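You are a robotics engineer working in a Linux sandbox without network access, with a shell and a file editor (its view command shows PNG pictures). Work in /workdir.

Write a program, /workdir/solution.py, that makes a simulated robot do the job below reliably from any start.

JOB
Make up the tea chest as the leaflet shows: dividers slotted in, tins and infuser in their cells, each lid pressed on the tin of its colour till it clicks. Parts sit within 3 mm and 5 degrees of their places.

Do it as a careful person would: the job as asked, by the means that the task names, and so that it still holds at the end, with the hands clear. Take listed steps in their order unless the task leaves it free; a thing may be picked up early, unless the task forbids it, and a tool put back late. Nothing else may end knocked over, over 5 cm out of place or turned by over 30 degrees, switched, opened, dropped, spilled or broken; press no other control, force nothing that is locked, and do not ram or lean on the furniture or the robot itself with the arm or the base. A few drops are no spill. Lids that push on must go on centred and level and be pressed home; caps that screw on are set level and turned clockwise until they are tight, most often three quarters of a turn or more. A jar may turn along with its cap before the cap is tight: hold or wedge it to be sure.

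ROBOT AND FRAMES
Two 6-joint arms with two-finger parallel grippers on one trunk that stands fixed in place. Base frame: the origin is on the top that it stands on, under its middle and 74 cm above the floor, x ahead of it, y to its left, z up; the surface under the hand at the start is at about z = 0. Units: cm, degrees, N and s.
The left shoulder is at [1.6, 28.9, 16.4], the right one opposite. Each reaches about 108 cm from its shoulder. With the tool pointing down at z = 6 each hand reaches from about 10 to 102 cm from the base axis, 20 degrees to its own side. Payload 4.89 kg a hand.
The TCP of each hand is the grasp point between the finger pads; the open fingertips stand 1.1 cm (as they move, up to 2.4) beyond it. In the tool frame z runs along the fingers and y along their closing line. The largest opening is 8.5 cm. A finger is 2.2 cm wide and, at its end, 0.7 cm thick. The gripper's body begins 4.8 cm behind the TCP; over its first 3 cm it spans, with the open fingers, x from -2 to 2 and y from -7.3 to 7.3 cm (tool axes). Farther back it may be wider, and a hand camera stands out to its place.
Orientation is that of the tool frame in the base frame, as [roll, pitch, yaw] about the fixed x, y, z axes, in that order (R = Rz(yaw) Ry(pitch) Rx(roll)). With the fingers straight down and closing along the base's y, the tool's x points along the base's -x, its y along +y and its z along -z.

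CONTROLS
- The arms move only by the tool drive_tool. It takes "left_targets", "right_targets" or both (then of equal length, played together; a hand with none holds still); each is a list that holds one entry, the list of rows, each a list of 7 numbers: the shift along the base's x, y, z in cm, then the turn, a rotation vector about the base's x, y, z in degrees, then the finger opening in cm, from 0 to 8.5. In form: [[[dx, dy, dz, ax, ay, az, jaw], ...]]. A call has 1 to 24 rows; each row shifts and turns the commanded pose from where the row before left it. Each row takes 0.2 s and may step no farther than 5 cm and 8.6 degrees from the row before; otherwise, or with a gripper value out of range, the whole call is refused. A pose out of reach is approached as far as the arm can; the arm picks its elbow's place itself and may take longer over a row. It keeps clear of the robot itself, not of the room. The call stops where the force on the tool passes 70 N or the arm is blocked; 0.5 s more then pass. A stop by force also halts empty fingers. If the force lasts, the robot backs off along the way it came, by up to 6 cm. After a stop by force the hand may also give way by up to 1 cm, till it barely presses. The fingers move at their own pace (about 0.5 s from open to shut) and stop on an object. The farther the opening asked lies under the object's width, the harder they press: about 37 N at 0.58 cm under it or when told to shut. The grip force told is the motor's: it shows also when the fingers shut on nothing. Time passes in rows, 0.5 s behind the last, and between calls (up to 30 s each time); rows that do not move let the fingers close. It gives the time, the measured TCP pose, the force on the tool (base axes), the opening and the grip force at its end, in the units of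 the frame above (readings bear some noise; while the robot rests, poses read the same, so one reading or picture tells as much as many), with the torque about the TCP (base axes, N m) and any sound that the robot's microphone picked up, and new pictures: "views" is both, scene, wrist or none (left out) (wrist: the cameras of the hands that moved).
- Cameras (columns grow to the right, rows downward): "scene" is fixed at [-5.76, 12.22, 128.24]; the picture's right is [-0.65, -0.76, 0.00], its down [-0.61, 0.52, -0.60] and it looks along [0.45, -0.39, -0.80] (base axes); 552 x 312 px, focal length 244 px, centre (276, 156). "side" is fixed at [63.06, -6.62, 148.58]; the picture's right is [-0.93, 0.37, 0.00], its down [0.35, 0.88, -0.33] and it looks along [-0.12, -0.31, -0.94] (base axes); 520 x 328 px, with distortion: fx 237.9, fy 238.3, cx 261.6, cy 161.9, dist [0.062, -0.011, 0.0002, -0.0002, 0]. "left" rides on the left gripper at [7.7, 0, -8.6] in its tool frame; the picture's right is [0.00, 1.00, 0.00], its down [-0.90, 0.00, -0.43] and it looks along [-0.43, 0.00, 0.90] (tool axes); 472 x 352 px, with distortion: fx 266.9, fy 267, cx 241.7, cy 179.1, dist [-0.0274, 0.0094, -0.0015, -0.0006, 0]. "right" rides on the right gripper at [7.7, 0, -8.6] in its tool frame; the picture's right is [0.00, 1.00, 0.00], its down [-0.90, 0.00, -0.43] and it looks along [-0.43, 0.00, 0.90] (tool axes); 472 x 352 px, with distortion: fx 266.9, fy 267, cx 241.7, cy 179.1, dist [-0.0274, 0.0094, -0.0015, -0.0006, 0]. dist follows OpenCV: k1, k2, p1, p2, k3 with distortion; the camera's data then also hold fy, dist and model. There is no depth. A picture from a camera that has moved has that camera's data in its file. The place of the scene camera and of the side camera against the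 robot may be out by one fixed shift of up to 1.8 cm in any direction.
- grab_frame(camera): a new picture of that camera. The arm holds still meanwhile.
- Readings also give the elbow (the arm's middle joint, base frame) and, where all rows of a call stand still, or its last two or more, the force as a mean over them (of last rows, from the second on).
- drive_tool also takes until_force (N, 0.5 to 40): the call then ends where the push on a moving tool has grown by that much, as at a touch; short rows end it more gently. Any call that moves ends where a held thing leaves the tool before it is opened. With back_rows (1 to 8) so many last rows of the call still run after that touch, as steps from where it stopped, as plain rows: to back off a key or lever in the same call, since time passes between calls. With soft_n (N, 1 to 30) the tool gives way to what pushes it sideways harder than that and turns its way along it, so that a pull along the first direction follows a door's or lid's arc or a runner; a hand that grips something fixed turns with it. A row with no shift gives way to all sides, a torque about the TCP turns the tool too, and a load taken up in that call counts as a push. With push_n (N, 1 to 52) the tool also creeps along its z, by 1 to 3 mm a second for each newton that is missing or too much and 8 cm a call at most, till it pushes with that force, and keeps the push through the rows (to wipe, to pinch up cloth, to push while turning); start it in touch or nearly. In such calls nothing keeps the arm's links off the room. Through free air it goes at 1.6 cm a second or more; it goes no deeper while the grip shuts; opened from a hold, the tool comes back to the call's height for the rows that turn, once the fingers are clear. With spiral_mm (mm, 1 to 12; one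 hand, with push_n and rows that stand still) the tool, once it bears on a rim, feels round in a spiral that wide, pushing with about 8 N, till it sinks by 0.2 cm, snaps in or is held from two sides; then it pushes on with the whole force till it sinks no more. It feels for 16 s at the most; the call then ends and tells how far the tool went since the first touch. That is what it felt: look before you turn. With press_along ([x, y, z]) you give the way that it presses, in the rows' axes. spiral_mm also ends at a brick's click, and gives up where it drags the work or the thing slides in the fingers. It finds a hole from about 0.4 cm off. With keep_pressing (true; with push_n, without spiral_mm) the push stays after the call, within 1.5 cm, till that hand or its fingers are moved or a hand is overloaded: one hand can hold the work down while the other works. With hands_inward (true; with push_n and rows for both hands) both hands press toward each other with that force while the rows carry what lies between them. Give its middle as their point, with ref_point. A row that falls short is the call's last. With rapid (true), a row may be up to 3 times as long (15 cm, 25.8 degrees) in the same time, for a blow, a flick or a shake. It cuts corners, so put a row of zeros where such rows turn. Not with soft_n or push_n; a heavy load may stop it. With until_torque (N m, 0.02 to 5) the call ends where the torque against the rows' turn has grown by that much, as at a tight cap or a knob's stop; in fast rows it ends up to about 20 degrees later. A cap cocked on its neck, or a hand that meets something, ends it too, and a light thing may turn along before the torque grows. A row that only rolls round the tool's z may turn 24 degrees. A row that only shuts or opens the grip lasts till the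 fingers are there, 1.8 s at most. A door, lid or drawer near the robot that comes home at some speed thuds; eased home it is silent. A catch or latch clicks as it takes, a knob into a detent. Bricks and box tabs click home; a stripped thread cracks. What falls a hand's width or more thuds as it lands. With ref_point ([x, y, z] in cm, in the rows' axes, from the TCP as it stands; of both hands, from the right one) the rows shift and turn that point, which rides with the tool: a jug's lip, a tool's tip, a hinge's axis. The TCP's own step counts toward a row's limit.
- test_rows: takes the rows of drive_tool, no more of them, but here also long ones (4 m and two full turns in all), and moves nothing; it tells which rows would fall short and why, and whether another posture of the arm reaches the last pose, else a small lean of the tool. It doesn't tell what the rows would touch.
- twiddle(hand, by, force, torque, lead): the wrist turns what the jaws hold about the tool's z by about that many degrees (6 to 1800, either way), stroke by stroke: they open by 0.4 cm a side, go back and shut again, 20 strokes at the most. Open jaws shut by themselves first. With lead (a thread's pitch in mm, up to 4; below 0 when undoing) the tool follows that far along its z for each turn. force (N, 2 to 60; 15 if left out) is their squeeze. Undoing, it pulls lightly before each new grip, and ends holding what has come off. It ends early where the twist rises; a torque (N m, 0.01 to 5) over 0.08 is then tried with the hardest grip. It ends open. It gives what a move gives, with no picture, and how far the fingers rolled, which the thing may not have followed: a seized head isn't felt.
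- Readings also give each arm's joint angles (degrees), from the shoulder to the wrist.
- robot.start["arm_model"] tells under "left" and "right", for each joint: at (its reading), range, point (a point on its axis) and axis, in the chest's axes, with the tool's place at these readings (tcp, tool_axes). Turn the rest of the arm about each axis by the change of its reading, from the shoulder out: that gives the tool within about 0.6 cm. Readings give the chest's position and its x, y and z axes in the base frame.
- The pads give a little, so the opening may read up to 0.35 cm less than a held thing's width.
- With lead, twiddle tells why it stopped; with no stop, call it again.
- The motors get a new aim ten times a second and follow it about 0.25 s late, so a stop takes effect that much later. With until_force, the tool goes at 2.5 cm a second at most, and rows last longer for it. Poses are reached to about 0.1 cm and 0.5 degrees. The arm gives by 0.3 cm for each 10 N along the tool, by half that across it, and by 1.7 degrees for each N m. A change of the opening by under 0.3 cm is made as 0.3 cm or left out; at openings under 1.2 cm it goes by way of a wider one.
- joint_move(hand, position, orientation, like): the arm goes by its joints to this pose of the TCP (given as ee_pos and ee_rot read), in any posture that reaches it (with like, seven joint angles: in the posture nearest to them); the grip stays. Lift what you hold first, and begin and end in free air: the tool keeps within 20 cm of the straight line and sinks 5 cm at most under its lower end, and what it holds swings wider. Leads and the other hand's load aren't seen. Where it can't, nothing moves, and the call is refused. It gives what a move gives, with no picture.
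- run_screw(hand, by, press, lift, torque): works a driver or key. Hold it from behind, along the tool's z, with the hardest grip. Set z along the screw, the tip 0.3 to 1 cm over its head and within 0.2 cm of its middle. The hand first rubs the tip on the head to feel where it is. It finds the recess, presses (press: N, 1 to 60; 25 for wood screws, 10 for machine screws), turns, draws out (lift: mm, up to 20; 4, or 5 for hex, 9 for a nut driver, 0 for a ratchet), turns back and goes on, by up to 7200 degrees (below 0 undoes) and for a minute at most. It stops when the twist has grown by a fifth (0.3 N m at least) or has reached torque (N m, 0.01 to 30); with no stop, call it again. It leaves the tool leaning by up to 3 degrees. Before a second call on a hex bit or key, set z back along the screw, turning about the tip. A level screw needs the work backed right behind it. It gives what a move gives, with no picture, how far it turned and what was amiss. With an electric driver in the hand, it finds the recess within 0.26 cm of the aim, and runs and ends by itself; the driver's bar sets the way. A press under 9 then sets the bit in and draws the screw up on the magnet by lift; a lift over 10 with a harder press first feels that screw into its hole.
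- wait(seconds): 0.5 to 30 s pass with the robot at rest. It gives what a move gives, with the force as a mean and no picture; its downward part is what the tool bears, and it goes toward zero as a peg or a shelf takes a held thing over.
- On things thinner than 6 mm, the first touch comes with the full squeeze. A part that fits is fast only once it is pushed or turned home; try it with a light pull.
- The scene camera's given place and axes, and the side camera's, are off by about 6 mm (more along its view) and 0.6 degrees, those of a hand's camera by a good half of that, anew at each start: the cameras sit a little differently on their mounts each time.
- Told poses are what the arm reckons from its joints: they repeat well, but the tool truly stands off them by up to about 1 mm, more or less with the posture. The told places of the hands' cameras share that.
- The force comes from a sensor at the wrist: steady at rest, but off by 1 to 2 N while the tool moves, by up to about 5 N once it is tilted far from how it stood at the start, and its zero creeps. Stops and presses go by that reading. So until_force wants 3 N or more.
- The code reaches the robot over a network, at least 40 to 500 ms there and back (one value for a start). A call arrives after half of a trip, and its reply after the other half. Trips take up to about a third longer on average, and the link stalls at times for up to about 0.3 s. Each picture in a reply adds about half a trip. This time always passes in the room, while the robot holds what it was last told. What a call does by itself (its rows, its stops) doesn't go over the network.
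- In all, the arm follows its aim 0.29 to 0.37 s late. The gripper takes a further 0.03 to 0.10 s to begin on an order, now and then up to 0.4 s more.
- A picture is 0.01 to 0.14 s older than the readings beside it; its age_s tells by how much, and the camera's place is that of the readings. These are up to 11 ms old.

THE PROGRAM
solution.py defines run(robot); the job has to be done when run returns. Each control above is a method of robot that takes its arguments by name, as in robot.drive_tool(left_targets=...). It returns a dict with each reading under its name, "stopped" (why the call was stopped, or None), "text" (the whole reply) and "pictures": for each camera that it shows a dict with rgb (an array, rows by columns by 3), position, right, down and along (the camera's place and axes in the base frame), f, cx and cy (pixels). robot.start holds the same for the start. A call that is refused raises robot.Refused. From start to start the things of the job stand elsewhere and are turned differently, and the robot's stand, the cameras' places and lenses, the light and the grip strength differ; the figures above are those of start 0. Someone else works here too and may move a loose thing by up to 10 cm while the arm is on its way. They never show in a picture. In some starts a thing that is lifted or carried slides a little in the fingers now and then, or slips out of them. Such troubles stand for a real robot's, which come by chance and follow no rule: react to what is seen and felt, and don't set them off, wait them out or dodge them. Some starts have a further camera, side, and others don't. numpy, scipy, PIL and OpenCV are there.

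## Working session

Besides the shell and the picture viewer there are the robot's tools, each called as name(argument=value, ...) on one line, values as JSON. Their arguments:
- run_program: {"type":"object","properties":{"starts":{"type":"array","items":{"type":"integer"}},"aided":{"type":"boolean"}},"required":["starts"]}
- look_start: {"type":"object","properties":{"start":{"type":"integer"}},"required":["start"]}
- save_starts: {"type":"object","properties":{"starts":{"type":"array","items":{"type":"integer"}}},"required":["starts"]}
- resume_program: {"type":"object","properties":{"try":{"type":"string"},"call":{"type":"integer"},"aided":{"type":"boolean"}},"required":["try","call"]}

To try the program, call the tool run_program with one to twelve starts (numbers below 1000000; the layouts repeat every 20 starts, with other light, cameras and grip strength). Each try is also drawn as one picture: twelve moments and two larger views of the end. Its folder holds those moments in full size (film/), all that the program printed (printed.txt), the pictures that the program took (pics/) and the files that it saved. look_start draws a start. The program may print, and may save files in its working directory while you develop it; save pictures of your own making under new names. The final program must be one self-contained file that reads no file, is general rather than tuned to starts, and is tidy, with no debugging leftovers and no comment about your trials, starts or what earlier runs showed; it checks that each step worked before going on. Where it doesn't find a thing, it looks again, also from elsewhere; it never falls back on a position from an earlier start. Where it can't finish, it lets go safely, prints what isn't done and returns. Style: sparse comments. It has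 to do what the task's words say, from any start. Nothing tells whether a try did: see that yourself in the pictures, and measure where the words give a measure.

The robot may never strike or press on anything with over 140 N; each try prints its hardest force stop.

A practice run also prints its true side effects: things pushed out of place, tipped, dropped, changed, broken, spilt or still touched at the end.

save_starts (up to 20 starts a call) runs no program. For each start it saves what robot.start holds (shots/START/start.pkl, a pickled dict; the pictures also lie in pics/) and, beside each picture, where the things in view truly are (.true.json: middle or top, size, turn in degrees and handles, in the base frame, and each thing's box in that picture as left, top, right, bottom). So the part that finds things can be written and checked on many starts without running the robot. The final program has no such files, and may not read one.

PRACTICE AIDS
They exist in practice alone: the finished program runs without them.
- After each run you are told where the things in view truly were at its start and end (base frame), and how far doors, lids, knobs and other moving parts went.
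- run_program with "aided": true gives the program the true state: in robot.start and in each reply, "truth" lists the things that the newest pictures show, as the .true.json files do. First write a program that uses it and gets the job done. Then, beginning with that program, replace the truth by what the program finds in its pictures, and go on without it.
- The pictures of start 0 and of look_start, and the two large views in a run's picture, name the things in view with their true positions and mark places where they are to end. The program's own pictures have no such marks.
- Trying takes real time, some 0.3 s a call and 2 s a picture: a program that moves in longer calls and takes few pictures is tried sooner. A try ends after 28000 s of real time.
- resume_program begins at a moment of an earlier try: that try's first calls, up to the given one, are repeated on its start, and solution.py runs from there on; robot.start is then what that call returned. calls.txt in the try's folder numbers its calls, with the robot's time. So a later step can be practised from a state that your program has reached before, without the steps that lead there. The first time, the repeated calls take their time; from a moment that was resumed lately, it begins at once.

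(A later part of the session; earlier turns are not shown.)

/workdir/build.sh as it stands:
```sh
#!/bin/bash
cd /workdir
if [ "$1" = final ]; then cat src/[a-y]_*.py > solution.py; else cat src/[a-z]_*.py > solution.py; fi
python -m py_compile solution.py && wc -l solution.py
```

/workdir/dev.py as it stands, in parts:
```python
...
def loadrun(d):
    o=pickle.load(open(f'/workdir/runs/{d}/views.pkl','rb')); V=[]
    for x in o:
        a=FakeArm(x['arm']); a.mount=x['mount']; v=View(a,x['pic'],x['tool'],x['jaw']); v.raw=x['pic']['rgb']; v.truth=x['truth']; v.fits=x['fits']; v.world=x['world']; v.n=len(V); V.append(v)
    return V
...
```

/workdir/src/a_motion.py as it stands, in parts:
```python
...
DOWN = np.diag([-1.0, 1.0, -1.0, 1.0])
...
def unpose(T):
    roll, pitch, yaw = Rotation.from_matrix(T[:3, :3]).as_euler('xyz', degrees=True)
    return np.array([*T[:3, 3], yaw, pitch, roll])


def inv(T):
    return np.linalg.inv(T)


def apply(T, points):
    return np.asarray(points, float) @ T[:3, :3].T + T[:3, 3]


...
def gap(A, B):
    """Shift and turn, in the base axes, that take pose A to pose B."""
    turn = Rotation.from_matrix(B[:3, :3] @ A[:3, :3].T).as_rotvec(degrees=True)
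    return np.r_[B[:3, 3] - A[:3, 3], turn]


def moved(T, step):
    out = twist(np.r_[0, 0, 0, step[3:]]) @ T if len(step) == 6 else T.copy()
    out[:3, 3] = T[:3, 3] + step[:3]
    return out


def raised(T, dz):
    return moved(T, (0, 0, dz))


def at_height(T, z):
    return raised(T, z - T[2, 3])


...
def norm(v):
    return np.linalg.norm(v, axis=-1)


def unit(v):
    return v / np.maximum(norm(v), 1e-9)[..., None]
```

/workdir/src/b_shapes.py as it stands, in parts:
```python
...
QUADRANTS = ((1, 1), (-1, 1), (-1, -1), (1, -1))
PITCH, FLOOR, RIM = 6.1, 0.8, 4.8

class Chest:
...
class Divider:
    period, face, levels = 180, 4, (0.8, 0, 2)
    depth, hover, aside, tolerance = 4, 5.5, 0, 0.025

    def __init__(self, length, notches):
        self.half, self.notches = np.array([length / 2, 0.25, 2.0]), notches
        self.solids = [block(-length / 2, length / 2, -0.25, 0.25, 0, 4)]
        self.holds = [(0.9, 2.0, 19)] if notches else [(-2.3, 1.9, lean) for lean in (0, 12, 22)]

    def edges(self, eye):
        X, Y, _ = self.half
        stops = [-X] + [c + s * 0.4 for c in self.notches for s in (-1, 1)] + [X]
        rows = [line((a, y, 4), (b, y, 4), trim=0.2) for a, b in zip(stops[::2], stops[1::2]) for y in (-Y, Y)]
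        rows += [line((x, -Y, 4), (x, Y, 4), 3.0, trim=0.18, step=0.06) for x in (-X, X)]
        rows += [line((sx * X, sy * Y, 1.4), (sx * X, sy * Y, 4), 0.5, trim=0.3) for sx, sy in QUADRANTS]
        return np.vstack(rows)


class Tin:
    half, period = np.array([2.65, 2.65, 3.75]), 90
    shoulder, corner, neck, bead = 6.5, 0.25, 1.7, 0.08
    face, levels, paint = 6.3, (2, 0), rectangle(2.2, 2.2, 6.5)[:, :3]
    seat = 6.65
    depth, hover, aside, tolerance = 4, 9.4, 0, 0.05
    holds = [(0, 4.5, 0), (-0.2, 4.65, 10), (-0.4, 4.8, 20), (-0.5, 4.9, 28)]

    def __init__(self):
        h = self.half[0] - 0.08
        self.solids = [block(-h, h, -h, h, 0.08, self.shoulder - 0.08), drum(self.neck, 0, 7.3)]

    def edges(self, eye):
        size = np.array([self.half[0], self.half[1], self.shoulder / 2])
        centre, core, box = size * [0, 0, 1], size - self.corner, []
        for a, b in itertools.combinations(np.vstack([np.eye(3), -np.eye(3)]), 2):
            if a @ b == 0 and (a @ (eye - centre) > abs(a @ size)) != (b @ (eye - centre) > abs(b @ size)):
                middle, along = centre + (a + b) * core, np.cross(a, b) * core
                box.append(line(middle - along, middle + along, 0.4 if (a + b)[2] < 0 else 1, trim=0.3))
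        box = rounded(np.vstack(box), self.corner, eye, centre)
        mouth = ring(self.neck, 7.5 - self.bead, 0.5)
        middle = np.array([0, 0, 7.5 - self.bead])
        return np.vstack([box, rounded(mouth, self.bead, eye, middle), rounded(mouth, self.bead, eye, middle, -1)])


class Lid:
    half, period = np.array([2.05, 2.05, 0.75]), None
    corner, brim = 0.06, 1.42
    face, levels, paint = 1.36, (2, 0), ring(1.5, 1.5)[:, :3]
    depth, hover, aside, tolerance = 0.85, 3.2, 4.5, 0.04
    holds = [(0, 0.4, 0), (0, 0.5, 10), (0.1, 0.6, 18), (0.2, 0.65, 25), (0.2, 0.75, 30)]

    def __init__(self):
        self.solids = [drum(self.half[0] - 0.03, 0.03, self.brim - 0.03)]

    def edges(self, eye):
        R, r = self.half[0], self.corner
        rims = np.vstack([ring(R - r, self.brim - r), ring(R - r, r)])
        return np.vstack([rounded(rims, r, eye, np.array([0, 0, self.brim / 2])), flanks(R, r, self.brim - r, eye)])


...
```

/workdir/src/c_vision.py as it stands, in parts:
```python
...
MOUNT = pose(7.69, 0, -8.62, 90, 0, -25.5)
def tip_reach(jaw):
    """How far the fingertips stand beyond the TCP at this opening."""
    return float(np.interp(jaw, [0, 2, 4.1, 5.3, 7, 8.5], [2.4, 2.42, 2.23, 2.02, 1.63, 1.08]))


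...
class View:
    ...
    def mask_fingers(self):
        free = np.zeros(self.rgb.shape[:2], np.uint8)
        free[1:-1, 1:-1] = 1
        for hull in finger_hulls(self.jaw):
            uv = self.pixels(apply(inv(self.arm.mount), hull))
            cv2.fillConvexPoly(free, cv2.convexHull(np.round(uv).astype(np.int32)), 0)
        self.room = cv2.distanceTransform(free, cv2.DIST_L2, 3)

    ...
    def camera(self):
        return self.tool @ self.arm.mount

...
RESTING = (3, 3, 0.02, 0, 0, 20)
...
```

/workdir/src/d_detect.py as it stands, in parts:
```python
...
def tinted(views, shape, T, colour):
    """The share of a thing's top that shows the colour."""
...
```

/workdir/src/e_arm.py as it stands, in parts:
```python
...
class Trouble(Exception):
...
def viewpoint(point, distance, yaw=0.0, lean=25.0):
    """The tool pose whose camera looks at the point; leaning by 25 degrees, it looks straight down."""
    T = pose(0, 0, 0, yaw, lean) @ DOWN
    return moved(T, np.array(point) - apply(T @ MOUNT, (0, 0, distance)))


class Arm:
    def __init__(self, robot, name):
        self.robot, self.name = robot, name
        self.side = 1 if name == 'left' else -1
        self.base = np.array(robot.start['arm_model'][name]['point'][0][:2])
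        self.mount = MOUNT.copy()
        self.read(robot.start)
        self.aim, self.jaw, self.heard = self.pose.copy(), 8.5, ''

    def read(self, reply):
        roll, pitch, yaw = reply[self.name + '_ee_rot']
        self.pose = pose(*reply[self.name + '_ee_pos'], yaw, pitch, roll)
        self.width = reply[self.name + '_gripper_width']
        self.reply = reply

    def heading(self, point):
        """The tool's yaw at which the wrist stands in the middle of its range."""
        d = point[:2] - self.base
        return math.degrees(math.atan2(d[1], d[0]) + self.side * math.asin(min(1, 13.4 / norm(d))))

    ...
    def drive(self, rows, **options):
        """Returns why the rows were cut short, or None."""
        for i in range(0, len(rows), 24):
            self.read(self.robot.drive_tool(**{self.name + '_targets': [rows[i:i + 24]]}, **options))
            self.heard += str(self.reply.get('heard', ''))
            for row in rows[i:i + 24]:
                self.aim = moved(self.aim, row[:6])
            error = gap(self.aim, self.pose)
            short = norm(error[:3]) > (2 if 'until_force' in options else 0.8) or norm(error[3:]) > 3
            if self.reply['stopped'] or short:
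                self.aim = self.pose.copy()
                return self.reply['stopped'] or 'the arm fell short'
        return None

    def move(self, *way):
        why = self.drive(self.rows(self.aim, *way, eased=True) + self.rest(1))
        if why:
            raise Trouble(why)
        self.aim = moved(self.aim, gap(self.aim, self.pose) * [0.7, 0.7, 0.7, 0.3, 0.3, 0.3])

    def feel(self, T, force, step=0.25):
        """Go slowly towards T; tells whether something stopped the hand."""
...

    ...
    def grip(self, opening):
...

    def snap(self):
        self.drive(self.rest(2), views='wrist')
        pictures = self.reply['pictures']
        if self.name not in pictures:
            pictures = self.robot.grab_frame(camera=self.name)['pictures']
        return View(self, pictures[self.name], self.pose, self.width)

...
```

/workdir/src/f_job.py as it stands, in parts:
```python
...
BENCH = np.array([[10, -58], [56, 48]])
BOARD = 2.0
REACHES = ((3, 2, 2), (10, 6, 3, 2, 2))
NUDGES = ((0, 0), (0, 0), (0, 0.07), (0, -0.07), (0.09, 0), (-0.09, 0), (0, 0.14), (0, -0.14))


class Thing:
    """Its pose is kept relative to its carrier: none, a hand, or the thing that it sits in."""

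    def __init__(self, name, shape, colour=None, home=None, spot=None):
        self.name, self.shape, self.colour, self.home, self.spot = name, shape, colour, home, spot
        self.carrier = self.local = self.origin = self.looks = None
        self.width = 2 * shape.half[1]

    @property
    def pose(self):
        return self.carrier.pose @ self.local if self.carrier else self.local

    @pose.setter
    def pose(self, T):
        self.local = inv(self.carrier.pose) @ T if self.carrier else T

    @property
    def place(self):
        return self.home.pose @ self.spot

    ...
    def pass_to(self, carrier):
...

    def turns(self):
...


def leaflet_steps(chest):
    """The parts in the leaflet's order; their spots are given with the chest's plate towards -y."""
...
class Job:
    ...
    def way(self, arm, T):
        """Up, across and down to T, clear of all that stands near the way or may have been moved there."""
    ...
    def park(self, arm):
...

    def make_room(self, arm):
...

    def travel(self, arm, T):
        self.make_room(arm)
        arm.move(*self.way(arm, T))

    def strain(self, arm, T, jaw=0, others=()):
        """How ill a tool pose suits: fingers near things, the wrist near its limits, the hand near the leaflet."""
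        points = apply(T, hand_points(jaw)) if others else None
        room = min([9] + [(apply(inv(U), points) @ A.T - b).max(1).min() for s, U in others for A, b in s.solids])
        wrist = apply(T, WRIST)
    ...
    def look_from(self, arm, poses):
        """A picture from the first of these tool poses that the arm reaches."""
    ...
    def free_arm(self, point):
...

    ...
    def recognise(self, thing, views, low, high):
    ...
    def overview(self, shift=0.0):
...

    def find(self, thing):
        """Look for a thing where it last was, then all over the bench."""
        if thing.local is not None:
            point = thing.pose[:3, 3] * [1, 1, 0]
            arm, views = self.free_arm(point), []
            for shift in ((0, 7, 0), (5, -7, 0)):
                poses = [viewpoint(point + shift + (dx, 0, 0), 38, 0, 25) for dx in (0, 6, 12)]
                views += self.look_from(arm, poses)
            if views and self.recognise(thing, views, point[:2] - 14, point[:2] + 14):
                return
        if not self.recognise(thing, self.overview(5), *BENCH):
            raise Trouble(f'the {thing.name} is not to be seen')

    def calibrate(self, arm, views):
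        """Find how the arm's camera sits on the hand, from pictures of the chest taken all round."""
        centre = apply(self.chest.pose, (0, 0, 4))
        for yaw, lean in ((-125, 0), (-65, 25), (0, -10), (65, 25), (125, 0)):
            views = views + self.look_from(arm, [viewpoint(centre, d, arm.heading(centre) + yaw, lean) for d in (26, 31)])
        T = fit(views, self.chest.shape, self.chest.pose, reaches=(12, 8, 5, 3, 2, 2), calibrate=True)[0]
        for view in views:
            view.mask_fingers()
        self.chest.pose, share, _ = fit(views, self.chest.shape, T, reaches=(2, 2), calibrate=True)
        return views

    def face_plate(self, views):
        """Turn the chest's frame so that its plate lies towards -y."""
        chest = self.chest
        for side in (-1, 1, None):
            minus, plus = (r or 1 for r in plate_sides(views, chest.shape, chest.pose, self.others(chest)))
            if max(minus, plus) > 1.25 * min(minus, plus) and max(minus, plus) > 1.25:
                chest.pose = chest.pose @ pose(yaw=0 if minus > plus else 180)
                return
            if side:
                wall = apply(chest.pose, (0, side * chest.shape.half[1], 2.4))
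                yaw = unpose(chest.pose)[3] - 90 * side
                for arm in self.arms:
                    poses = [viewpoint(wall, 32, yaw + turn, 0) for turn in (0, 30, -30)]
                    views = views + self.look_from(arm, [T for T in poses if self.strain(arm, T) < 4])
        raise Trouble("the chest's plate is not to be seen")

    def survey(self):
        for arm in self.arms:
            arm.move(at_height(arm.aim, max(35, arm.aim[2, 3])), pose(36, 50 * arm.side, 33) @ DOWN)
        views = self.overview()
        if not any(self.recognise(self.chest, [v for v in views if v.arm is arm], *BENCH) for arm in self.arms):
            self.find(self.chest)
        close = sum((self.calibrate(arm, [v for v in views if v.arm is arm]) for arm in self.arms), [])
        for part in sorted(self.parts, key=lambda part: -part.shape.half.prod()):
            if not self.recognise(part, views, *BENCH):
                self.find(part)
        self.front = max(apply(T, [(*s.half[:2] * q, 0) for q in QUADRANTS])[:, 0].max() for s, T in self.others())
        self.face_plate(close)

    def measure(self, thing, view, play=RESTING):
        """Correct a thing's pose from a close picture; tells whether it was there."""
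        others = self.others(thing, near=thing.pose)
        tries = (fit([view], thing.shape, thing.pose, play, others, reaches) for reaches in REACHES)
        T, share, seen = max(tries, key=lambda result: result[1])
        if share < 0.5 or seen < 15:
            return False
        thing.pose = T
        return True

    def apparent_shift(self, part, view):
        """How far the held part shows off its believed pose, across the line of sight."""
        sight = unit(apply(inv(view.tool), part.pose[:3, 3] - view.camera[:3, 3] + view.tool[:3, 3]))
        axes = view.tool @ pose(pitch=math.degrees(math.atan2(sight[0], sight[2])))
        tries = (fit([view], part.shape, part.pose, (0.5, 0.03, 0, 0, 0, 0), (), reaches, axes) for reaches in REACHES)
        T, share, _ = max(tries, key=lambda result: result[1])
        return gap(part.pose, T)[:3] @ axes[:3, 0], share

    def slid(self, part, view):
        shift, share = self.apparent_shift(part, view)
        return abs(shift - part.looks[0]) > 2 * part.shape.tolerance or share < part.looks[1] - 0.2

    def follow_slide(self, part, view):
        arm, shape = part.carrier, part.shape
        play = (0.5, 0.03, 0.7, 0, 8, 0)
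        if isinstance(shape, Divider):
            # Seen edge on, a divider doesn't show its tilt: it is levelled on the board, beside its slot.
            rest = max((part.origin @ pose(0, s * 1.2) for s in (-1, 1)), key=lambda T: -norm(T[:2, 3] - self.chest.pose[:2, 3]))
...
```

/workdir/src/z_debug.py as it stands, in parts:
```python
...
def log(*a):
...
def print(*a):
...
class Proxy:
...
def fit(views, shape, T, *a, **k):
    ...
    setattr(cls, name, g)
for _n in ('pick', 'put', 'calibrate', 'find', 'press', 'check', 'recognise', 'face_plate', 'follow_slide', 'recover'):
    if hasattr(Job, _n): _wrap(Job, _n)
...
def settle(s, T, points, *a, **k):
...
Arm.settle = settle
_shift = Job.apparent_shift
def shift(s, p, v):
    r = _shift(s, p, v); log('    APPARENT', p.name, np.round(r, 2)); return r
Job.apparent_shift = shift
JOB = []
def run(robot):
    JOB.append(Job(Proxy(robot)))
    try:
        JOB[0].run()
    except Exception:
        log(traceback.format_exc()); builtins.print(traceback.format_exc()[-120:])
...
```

```bash
cd /workdir && python - <<'E'
p='src/f_job.py'; s=open(p).read()
def sub(a,b):
    global s
    assert s.count(a)==1,(s.count(a),a)
    s=s.replace(a,b)
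sub("""BOARD = 2.0
REACHES = ((3, 2, 2), (10, 6, 3, 2, 2))
NUDGES = ((0, 0), (0, 0), (0, 0.07), (0, -0.07), (0.09, 0), (-0.09, 0), (0, 0.14), (0, -0.14))
""","""REACHES = ((3, 2, 2), (10, 6, 3, 2, 2))
NUDGES = ((0, 0), (0, 0), (0.09, 0), (-0.09, 0), (0, 0.06), (0, -0.06), (0.18, 0), (-0.18, 0), (0, 0.12), (0, -0.12))
TRIES = 14
""")
sub("""        self.width = 2 * shape.half[1]
""","""        self.width = 2 * shape.half[1]
        self.misses, self.done = 0, False
""")
sub("""    @property
    def done(self):
        return self.carrier is self.home
""","""    @property
    def held(self):
        return isinstance(self.carrier, Arm)
""")
sub("""        self.make_room(arm)
        arm.move(*self.way(arm, T))

    def strain""","""        self.make_room(arm)
        up, across, _ = self.way(arm, T)
        arm.move(up, across)
        if across[2, 3] > T[2, 3] + 0.05 and arm.feel(T, 8, 0.5):
            raise Trouble('the hand met something on its way down')

    def strain""")
i=s.index("    def find(self, thing):"); j=s.index("    def face_plate")
s=s[:i]+'''    def find(self, thing):
        """Look for a thing where it last was, then all over the bench."""
        if thing.local is not None:
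            thing.pass_to(None)
            point = thing.pose[:3, 3] * [1, 1, 0]
            arm, views = self.free_arm(point), []
            for shift in ((0, 7, 0), (5, -7, 0)):
                poses = [viewpoint(point + shift + (dx, 0, 0), 38, 0, 25) for dx in (0, 6, 12)]
                views += self.look_from(arm, poses)
            if views and self.recognise(thing, views, point[:2] - 14, point[:2] + 14):
                return
        if not any(self.recognise(thing, self.overview(shift), *BENCH) for shift in (5, -4)):
            raise Trouble(f'the {thing.name} is not to be seen')

    def find_loose_parts(self, views):
        for part in sorted(self.parts, key=lambda part: -part.shape.half.prod()):
            if not part.carrier and not self.recognise(part, views, *BENCH):
                self.find(part)

    def calibrate(self, arm, views):
        """Find how the arm's camera sits on the hand, from pictures of the chest taken all round."""
        chest, close = self.chest, []
        centre = apply(chest.pose, (0, 0, 4))
        for yaw, lean in ((-125, 0), (-65, 25), (0, -10), (65, 25), (125, 0)):
            close += self.look_from(arm, [viewpoint(centre, d, arm.heading(centre) + yaw, lean) for d in (26, 31)])
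        views = [view for view in views if view.arm is arm] + close
        for reaches in ((12, 8, 5, 3, 2, 2), (2, 2)):
            chest.pose = fit(views, chest.shape, chest.pose, reaches=reaches, calibrate=True)[0]
            for view in views:
                view.mask_fingers()
        agree = [fit([view], chest.shape, chest.pose, (0.02, 0.02, 0, 0, 0, 0), reaches=(2,))[1] for view in close]
        if len(close) < 3 or min(agree) < 0.5:
            arm.mount = MOUNT.copy()
            raise Trouble('the pictures of the chest do not agree')
        return views

'''+s[j:]
i=s.index("    def survey(self):")
s=s[:i]+'''    def survey(self):
        views = self.overview()
        if not any(self.recognise(self.chest, [v for v in views if v.arm is arm], *BENCH) for arm in self.arms):
            self.find(self.chest)
        all_round = sum((self.calibrate(arm, views) for arm in self.arms), [])
        self.find_loose_parts(views)
        self.front = max(apply(T, [(*s.half[:2] * q, 0) for q in QUADRANTS])[:, 0].max() for s, T in self.others())
        self.face_plate(all_round)

    def measure(self, thing, view):
        """Correct a thing's pose from a close picture; tells whether it was there."""
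        others = self.others(thing, near=thing.pose)
        tries = (fit([view], thing.shape, thing.pose, RESTING, others, reaches) for reaches in REACHES)
        T, share, seen = max(tries, key=lambda result: result[1])
        if share < 0.5 or seen < 15 or thing.colour and tinted([view], thing.shape, T, thing.colour) < 0.5:
            return False
        thing.pose = T
        return True

    def seeming_shift(self, part, view, T):
        """How far a part shows off the pose T, across and along the line of sight, and how well it fits there."""
        sight = apply(T, (0, 0, part.shape.face)) - view.camera[:3, 3]
        x, _, z = sight @ view.tool[:3, :3]
        axes = view.tool @ pose(pitch=math.degrees(math.atan2(x, z)))
        play = (0.5, 0.03 if part.held else 0.5, 0 if isinstance(part.shape, Divider) else 0.5, 0, 0, 0)
        others = self.others(part, near=T)
        tries = (fit([view], part.shape, T, play, others, reaches, axes) for reaches in REACHES)
        found, share, _ = max(tries, key=lambda result: result[1] - 0.1 * norm(gap(T, result[0])[:3]))
        return np.r_[gap(T, found)[:3] @ axes[:3, :3], share]

    def slid(self, part, view):
        across, _, along, share = self.seeming_shift(part, view, part.pose) - part.looks
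        return abs(across) > 0.06 or abs(along) > 0.28 or share < -0.25

    # Handling

    def grasp(self, part):
        """An arm and a tool pose, relative to the part, that suit both where it is and where it goes."""
        here, there, plans = self.others(part, near=part.pose), self.others(part, near=part.place), []
        for arm in self.arms:
            far = 0.3 * max(0, norm(part.pose[:2, 3] - arm.base) - 40)
            for x, z, lean in part.shape.holds:
                hold = pose(x, 0, z, 0, lean) @ DOWN @ pose(z=-tip_reach(part.width))
                put = min(self.strain(arm, part.place @ turn @ hold, part.width + 0.4, there) for turn in part.turns())
                for turn in part.turns():
                    take = self.strain(arm, part.pose @ turn @ hold, part.width + 1.4, here)
                    plans.append((take + put + far + lean / 10, arm, turn @ hold))
        for _, arm, hold in sorted(plans, key=lambda plan: plan[0])[:60]:
            T = part.pose @ hold
            self.make_room(arm)
            inward = moved(T, np.r_[0.6 * unit(arm.base - T[:2, 3]), 0])
            if arm.reaches(*self.way(arm, raised(T, 5.5)), T, inward):
                return arm, hold
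        raise Trouble('it is out of reach')

    def pick(self, part):
        for _ in range(4):
            arm, hold = self.grasp(part)
            arm.jaw = part.width + 2.5
            self.travel(arm, raised(part.pose @ hold, 5.5))
            before = part.pose
            if not self.measure(part, arm.snap()):
                self.find(part)
            elif norm(gap(before, part.pose)[:3]) < 0.6:
                break
        else:
            raise Trouble('it is not where it seems to be')
        arm.jaw = part.width + 1.4
        arm.move(raised(part.pose @ hold, 5))
        if arm.feel(part.pose @ hold, 6, 0.5):
            raise Trouble('the fingers met something')
        arm.grip(part.width - 0.8)
        if not arm.holds(part.width):
            raise Trouble('the grip is amiss')
        part.origin = part.pose
        part.pass_to(arm)
        # The pads centre the part and lay it flat against themselves.
        turn = pose(yaw=unpose(hold @ DOWN)[3])
        x, _, z, _, pitch, _ = unpose(DOWN @ part.local @ turn)
        part.local = DOWN @ pose(x, 0, z, 0, pitch) @ inv(turn)
        view = arm.snap()
        part.pose = fit([view], part.shape, part.pose, (0, 0.08, 0, 0, 0, 0), (), REACHES[0], view.tool)[0]
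        part.looks = self.seeming_shift(part, view, part.pose)
        if arm.feel(raised(arm.aim, 1.6), 14, 0.4) or not arm.holds(part.width):
            raise Trouble('it did not come up with the hand')

    def release(self, part, onto):
        arm = part.carrier
        part.pass_to(onto)
        arm.grip(part.width + 0.4)
        arm.move(raised(arm.aim, 6))

    def set_down(self, part):
        """Put a held part back where it was taken."""
        arm, T = part.carrier, part.origin @ inv(part.local)
        self.travel(arm, raised(T, 4.5))
        arm.feel(raised(T, -0.6), 5)
        self.release(part, None)
        part.pose = part.origin

    def way_in(self, part):
        """The turn in which the held part is to go into its place, and the tool's pose for a look before that."""
        arm, shape = part.carrier, part.shape
        self.make_room(arm)
        there = self.others(part, near=part.place)
        plans = [(part.place @ turn @ inv(part.local), turn) for turn in part.turns()]
        for T, turn in sorted(plans, key=lambda plan: self.strain(arm, plan[0], part.width + 0.4, there)):
            aside = moved(T, np.r_[-shape.aside * unit(T[:2, 0]), shape.hover])
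            if arm.reaches(*self.way(arm, aside), raised(T, shape.hover), T):
                return turn, aside
        raise Trouble('its place is out of reach')

    def level(self, divider):
        """A held divider's tilt doesn't show from above: press it flat on the chest's wall, then find its end."""
        arm, place = divider.carrier, divider.place @ self.way_in(divider)[0]
        walls = [place @ pose(0, side * WALL, RIM - FLOOR) for side in (-1, 1)]
        wall = max(walls, key=lambda T: norm((T - self.chest.pose)[:2, 3]) + 0.05 * norm(T[:2, 3] - arm.base))
        T = wall @ inv(divider.local)
        self.travel(arm, raised(T, 2.5))
        if not arm.feel(raised(T, -2), 20) or not arm.holds(divider.width):
            raise Trouble("it does not bear on the chest's wall")
        x, y, _, yaw, _, _ = unpose(divider.pose)
        divider.pose = pose(x, y, wall[2, 3], yaw)
        arm.move(raised(arm.aim, 1))
        view = arm.snap()
        starts = (divider.pose @ pose(dx) for dx in (0, -0.4, 0.4))
        tries = (fit([view], divider.shape, T, (0.7, 0.05, 0, 0, 0, 0), (), REACHES[1], T) for T in starts)
        divider.pose = max(tries, key=lambda result: result[1])[0]
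        divider.looks = self.seeming_shift(divider, view, divider.pose)

    def hover(self, part):
        """Carry the part over its place and look at both; returns the turn in which it is to go in."""
        for _ in range(3):
            turn, aside = self.way_in(part)
            self.travel(part.carrier, aside)
            view = part.carrier.snap()
            if not self.measure(part.home, view):
                self.find(self.chest)
            elif self.slid(part, view):
                raise Trouble('it slid in the fingers')
            else:
                return turn
        raise Trouble(f'the {part.home.name} is not where it seems to be')

    def insert(self, part, T):
        """Lower the held part till the tool is at T; tells whether it got there."""
        arm, shape = part.carrier, part.shape

        def to_go():
            return arm.pose[2, 3] - T[2, 3]

        arm.move(raised(T, shape.hover))
        if arm.feel(raised(T, shape.depth + 1.2), 5, 0.5):
            return False
        ends = apply(part.local, [(s * shape.half[0], 0, 0) for s in (-1, 1)])
        arm.settle(raised(T, shape.depth + 0.35), ends, shape.tolerance)
        if arm.feel(raised(arm.aim, -1.0), 4, 0.2) and to_go() > shape.depth - 0.4:
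            return False
        arm.feel(raised(arm.aim, -to_go() - 0.5), shape.push, 0.2)
        return to_go() < 0.3 and arm.holds(part.width)

    def press(self, arm, lid):
        """Press a seated lid in its middle with the fingertips; tells whether it clicked."""
        arm.grip(1.2)
        tips = apply(arm.aim, [(side * 0.85, 0, tip_reach(arm.jaw)) for side in (-1, 1)])
        T = moved(arm.aim, apply(lid.pose, (0, 0, 2 * lid.shape.half[2])) - tips[tips[:, 2].argmin()])
        arm.move(raised(T, 1))
        for force in (26, 38):
            if not arm.clicked:
                arm.feel(raised(arm.aim, T[2, 3] - arm.aim[2, 3] - 1.7), force, 0.12)
        arm.move(raised(arm.aim, 6))
        return arm.clicked

    def put(self, part):
        arm, turn = part.carrier, self.hover(part)
        arm.clicked = False
        if not self.insert(part, part.place @ turn @ pose(*NUDGES[part.misses % len(NUDGES)]) @ inv(part.local)):
            part.misses += 1
            raise Trouble('it did not go in')
        self.release(part, part.home)
        part.pose = part.place @ turn
        arm.jaw = min(8.5, part.width + 3)
        x, y, _, share = self.seeming_shift(part, arm.snap(), part.pose)
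        if math.hypot(x, y) > 0.3 or share < 0.5:
            raise Trouble('it does not show in its place')
        if isinstance(part.shape, Lid) and not arm.clicked and not self.press(arm, part):
            raise Trouble('it did not click')
        part.done = True

    def clear_hands(self, part):
        """Raise the hands; an empty one opens first."""
        for arm in self.arms:
            if part.carrier is arm:
                arm.grip(arm.jaw)
                if not arm.holds(part.width):
                    part.pass_to(None)
                    part.pose = pose(*part.pose[:2, 3], part.origin[2, 3], unpose(part.pose)[3])
            if arm.aim[2, 3] < 16:
                if part.carrier is not arm:
                    arm.grip(max(arm.jaw, arm.width + 0.6))
                arm.move(raised(arm.aim, 6))

    def recover(self, part):
        self.clear_hands(part)
        if part.held and isinstance(part.shape, Divider):
            self.level(part)
        elif part.held:
            self.set_down(part)
        else:
            self.find_loose_parts(self.overview())

    def install(self, part, again):
        if again:
            self.recover(part)
        if not part.held:
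            self.pick(part)
        self.put(part)

    def assemble(self):
        for arm in self.arms:
            arm.move(at_height(arm.aim, max(35, arm.aim[2, 3])), pose(36, 50 * arm.side, 33) @ DOWN)
        persist('survey', lambda again: self.survey(), 4)
        for part in self.parts:
            persist(part.name, lambda again: self.install(part, again), TRIES)

    def leave(self):
        """Put down what is still held and take the hands away."""
        for part in self.parts:
            if not part.done:
                self.clear_hands(part)
            if part.held:
                self.set_down(part)
        for arm in self.arms:
            self.park(arm)


def persist(name, step, tries):
    for attempt in range(tries):
        try:
            return step(attempt > 0)
        except Trouble as why:
            print(f'{name}: {why}')
    raise Trouble(f'{name}: given up')


def run(robot):
    job = Job(robot)
    for stage in (job.assemble, job.leave):
        try:
            stage()
        except (Trouble, robot.Refused) as why:
            print(why)
    undone = [part.name for part in job.parts if not part.done]
    print('Not in place: ' + ', '.join(undone) if undone else 'The tea chest is made up.')
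'''
open(p,'w').write(s)

p='src/e_arm.py'; s=open(p).read()
sub("self.aim, self.jaw, self.heard = self.pose.copy(), 8.5, ''","self.aim, self.jaw, self.clicked = self.pose.copy(), 8.5, False")
sub("""            self.heard += str(self.reply.get('heard', ''))
""","""            self.clicked |= any(word in str(self.reply.get('heard')) for word in ('snap', 'click'))
""")
sub("""    def snap(self):""","""    def holds(self, width):
        return self.jaw < width and abs(self.width - width + 0.05) < 0.3

    def snap(self):""")
open(p,'w').write(s)

p='src/b_shapes.py'; s=open(p).read()
sub("PITCH, FLOOR, RIM = 6.1, 0.8, 4.8","PITCH, FLOOR, RIM, WALL = 6.1, 0.8, 4.8, 6.3")
sub("depth, hover, aside, tolerance = 4, 5.5, 0, 0.025","depth, hover, aside, tolerance, push = 4, 5.5, 0, 0.025, 12")
s=s.replace("depth, hover, aside, tolerance = 4, 9.4, 0, 0.05","depth, hover, aside, tolerance, push = 4, 9.4, 0, 0.05, 10")
sub("depth, hover, aside, tolerance = 0.85, 3.2, 4.5, 0.04","depth, hover, aside, tolerance, push = 0.85, 3.2, 4.5, 0.04, 7")
open(p,'w').write(s)

p='src/z_debug.py'; s=open(p).read()
sub("'follow_slide', 'recover'","'level', 'recover', 'set_down', 'leave'")
sub("""_shift = Job.apparent_shift
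def shift(s, p, v):
    r = _shift(s, p, v); log('    APPARENT', p.name, np.round(r, 2)); return r
Job.apparent_shift = shift
JOB = []
def run(robot):
    JOB.append(Job(Proxy(robot)))
    try:
        JOB[0].run()
""","""_shift = Job.seeming_shift
def shift(s, p, v, T):
    r = _shift(s, p, v, T); log('    APPARENT', p.name, 'held' if p.held else 'CHECK', np.round(r, 2)); return r
Job.seeming_shift = shift
JOB = []
_init = Job.__init__
def init(s, r): JOB.append(s); _init(s, r)
Job.__init__ = init
_run = run
def run(robot):
    try:
        _run(Proxy(robot))
""")
open(p,'w').write(s)
E
./build.sh; cat t7.py | head -40
```

```text
1145 solution.py
from dev import *
V=loadrun('009_start0')
ims=[]
for a,b in ((28,29),(32,33),(36,37)):
    T=V[a].fits[0][3]
    ims.append(draw(V[b],[(Tin(),T)],z=3,crop=100,gamma=.8))
sheet(ims,3)
```

```bash
cd /workdir && python - <<'E'
p='src/f_job.py'; s=open(p).read()
def sub(a,b):
    global s
    assert s.count(a)==1,(s.count(a),a)
    s=s.replace(a,b)
sub("""        tips = apply(arm.aim, [(side * 0.85, 0, tip_reach(arm.jaw)) for side in (-1, 1)])
        T = moved(arm.aim, apply(lid.pose, (0, 0, 2 * lid.shape.half[2])) - tips[tips[:, 2].argmin()])
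""","""        lowest = apply(arm.aim, (np.clip(-8 * arm.aim[2, 0], -1, 1), 0, tip_reach(arm.jaw)))
        T = moved(arm.aim, apply(lid.pose, (0, 0, 2 * lid.shape.half[2])) - lowest)
""")
sub("""        divider.pose = max(tries, key=lambda result: result[1])[0]
""","""        divider.pose = max(tries, key=lambda result: result[1] * result[2])[0]
""")
open(p,'w').write(s)
E
./build.sh
cat > t12.py <<'E'
from dev import *
import time
def job():
    j=Job.__new__(Job); j.chest=Thing('chest',Chest()); j.parts=leaflet_steps(j.chest); j.things=[j.chest]+j.parts; return j
for d in sys.argv[1:]:
    V=loadrun(d); k=next(v.n for v in V if all(p is not None for n,p,c in v.world))
    mounts={v.arm.name:v.arm.mount for v in V[k:]}
    vs=V[:6]
    for v in vs: v.arm.mount=mounts.get(v.arm.name,v.arm.mount); v.mask_fingers()
    j=job(); j.chest.pose=V[k].world[0][1]; o=[]
    for part in sorted(j.parts, key=lambda part: -part.shape.half.prod()):
        ok=j.recognise(part,vs,*BENCH)
        e=min(norm(gap(p,part.pose)[:3]) for n,p,c in V[k].world if n==part.name) if ok else -1
        o.append(f'{e:.2f}')
    print(d,*o)
E
time python t12.py 014_start{0,1,4,5,9,15}
```

```text
1145 solution.py
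014_start0 0.00 0.00 0.00 0.00 0.00 0.00 0.03 0.00 0.00 0.00 0.00 0.00 0.00 0.00
014_start1 0.00 0.00 0.00 0.00 0.00 0.01 0.04 0.00 0.00 0.00 0.00 0.00 0.00 0.00
014_start4 0.00 0.00 0.00 0.00 0.00 0.00 0.01 0.00 0.00 0.00 0.00 0.00 0.00 0.00
014_start5 -1.00 0.26 -1.00 0.35 -1.00 0.01 0.02 0.07 0.01 0.06 0.01 0.03 0.02 0.02
014_start9 0.00 0.00 0.00 0.00 0.00 0.00 0.02 0.00 0.00 0.00 0.00 0.00 0.00 0.00
014_start15 0.00 0.00 0.00 0.00 0.00 0.00 0.05 0.00 0.00 0.00 0.00 0.00 0.00 0.00
real	2m26.345s
user	2m28.057s
sys	0m2.130s
```

```bash
cd /workdir && cp -r src /tmp/src_v17
```

```text
(no output)
```

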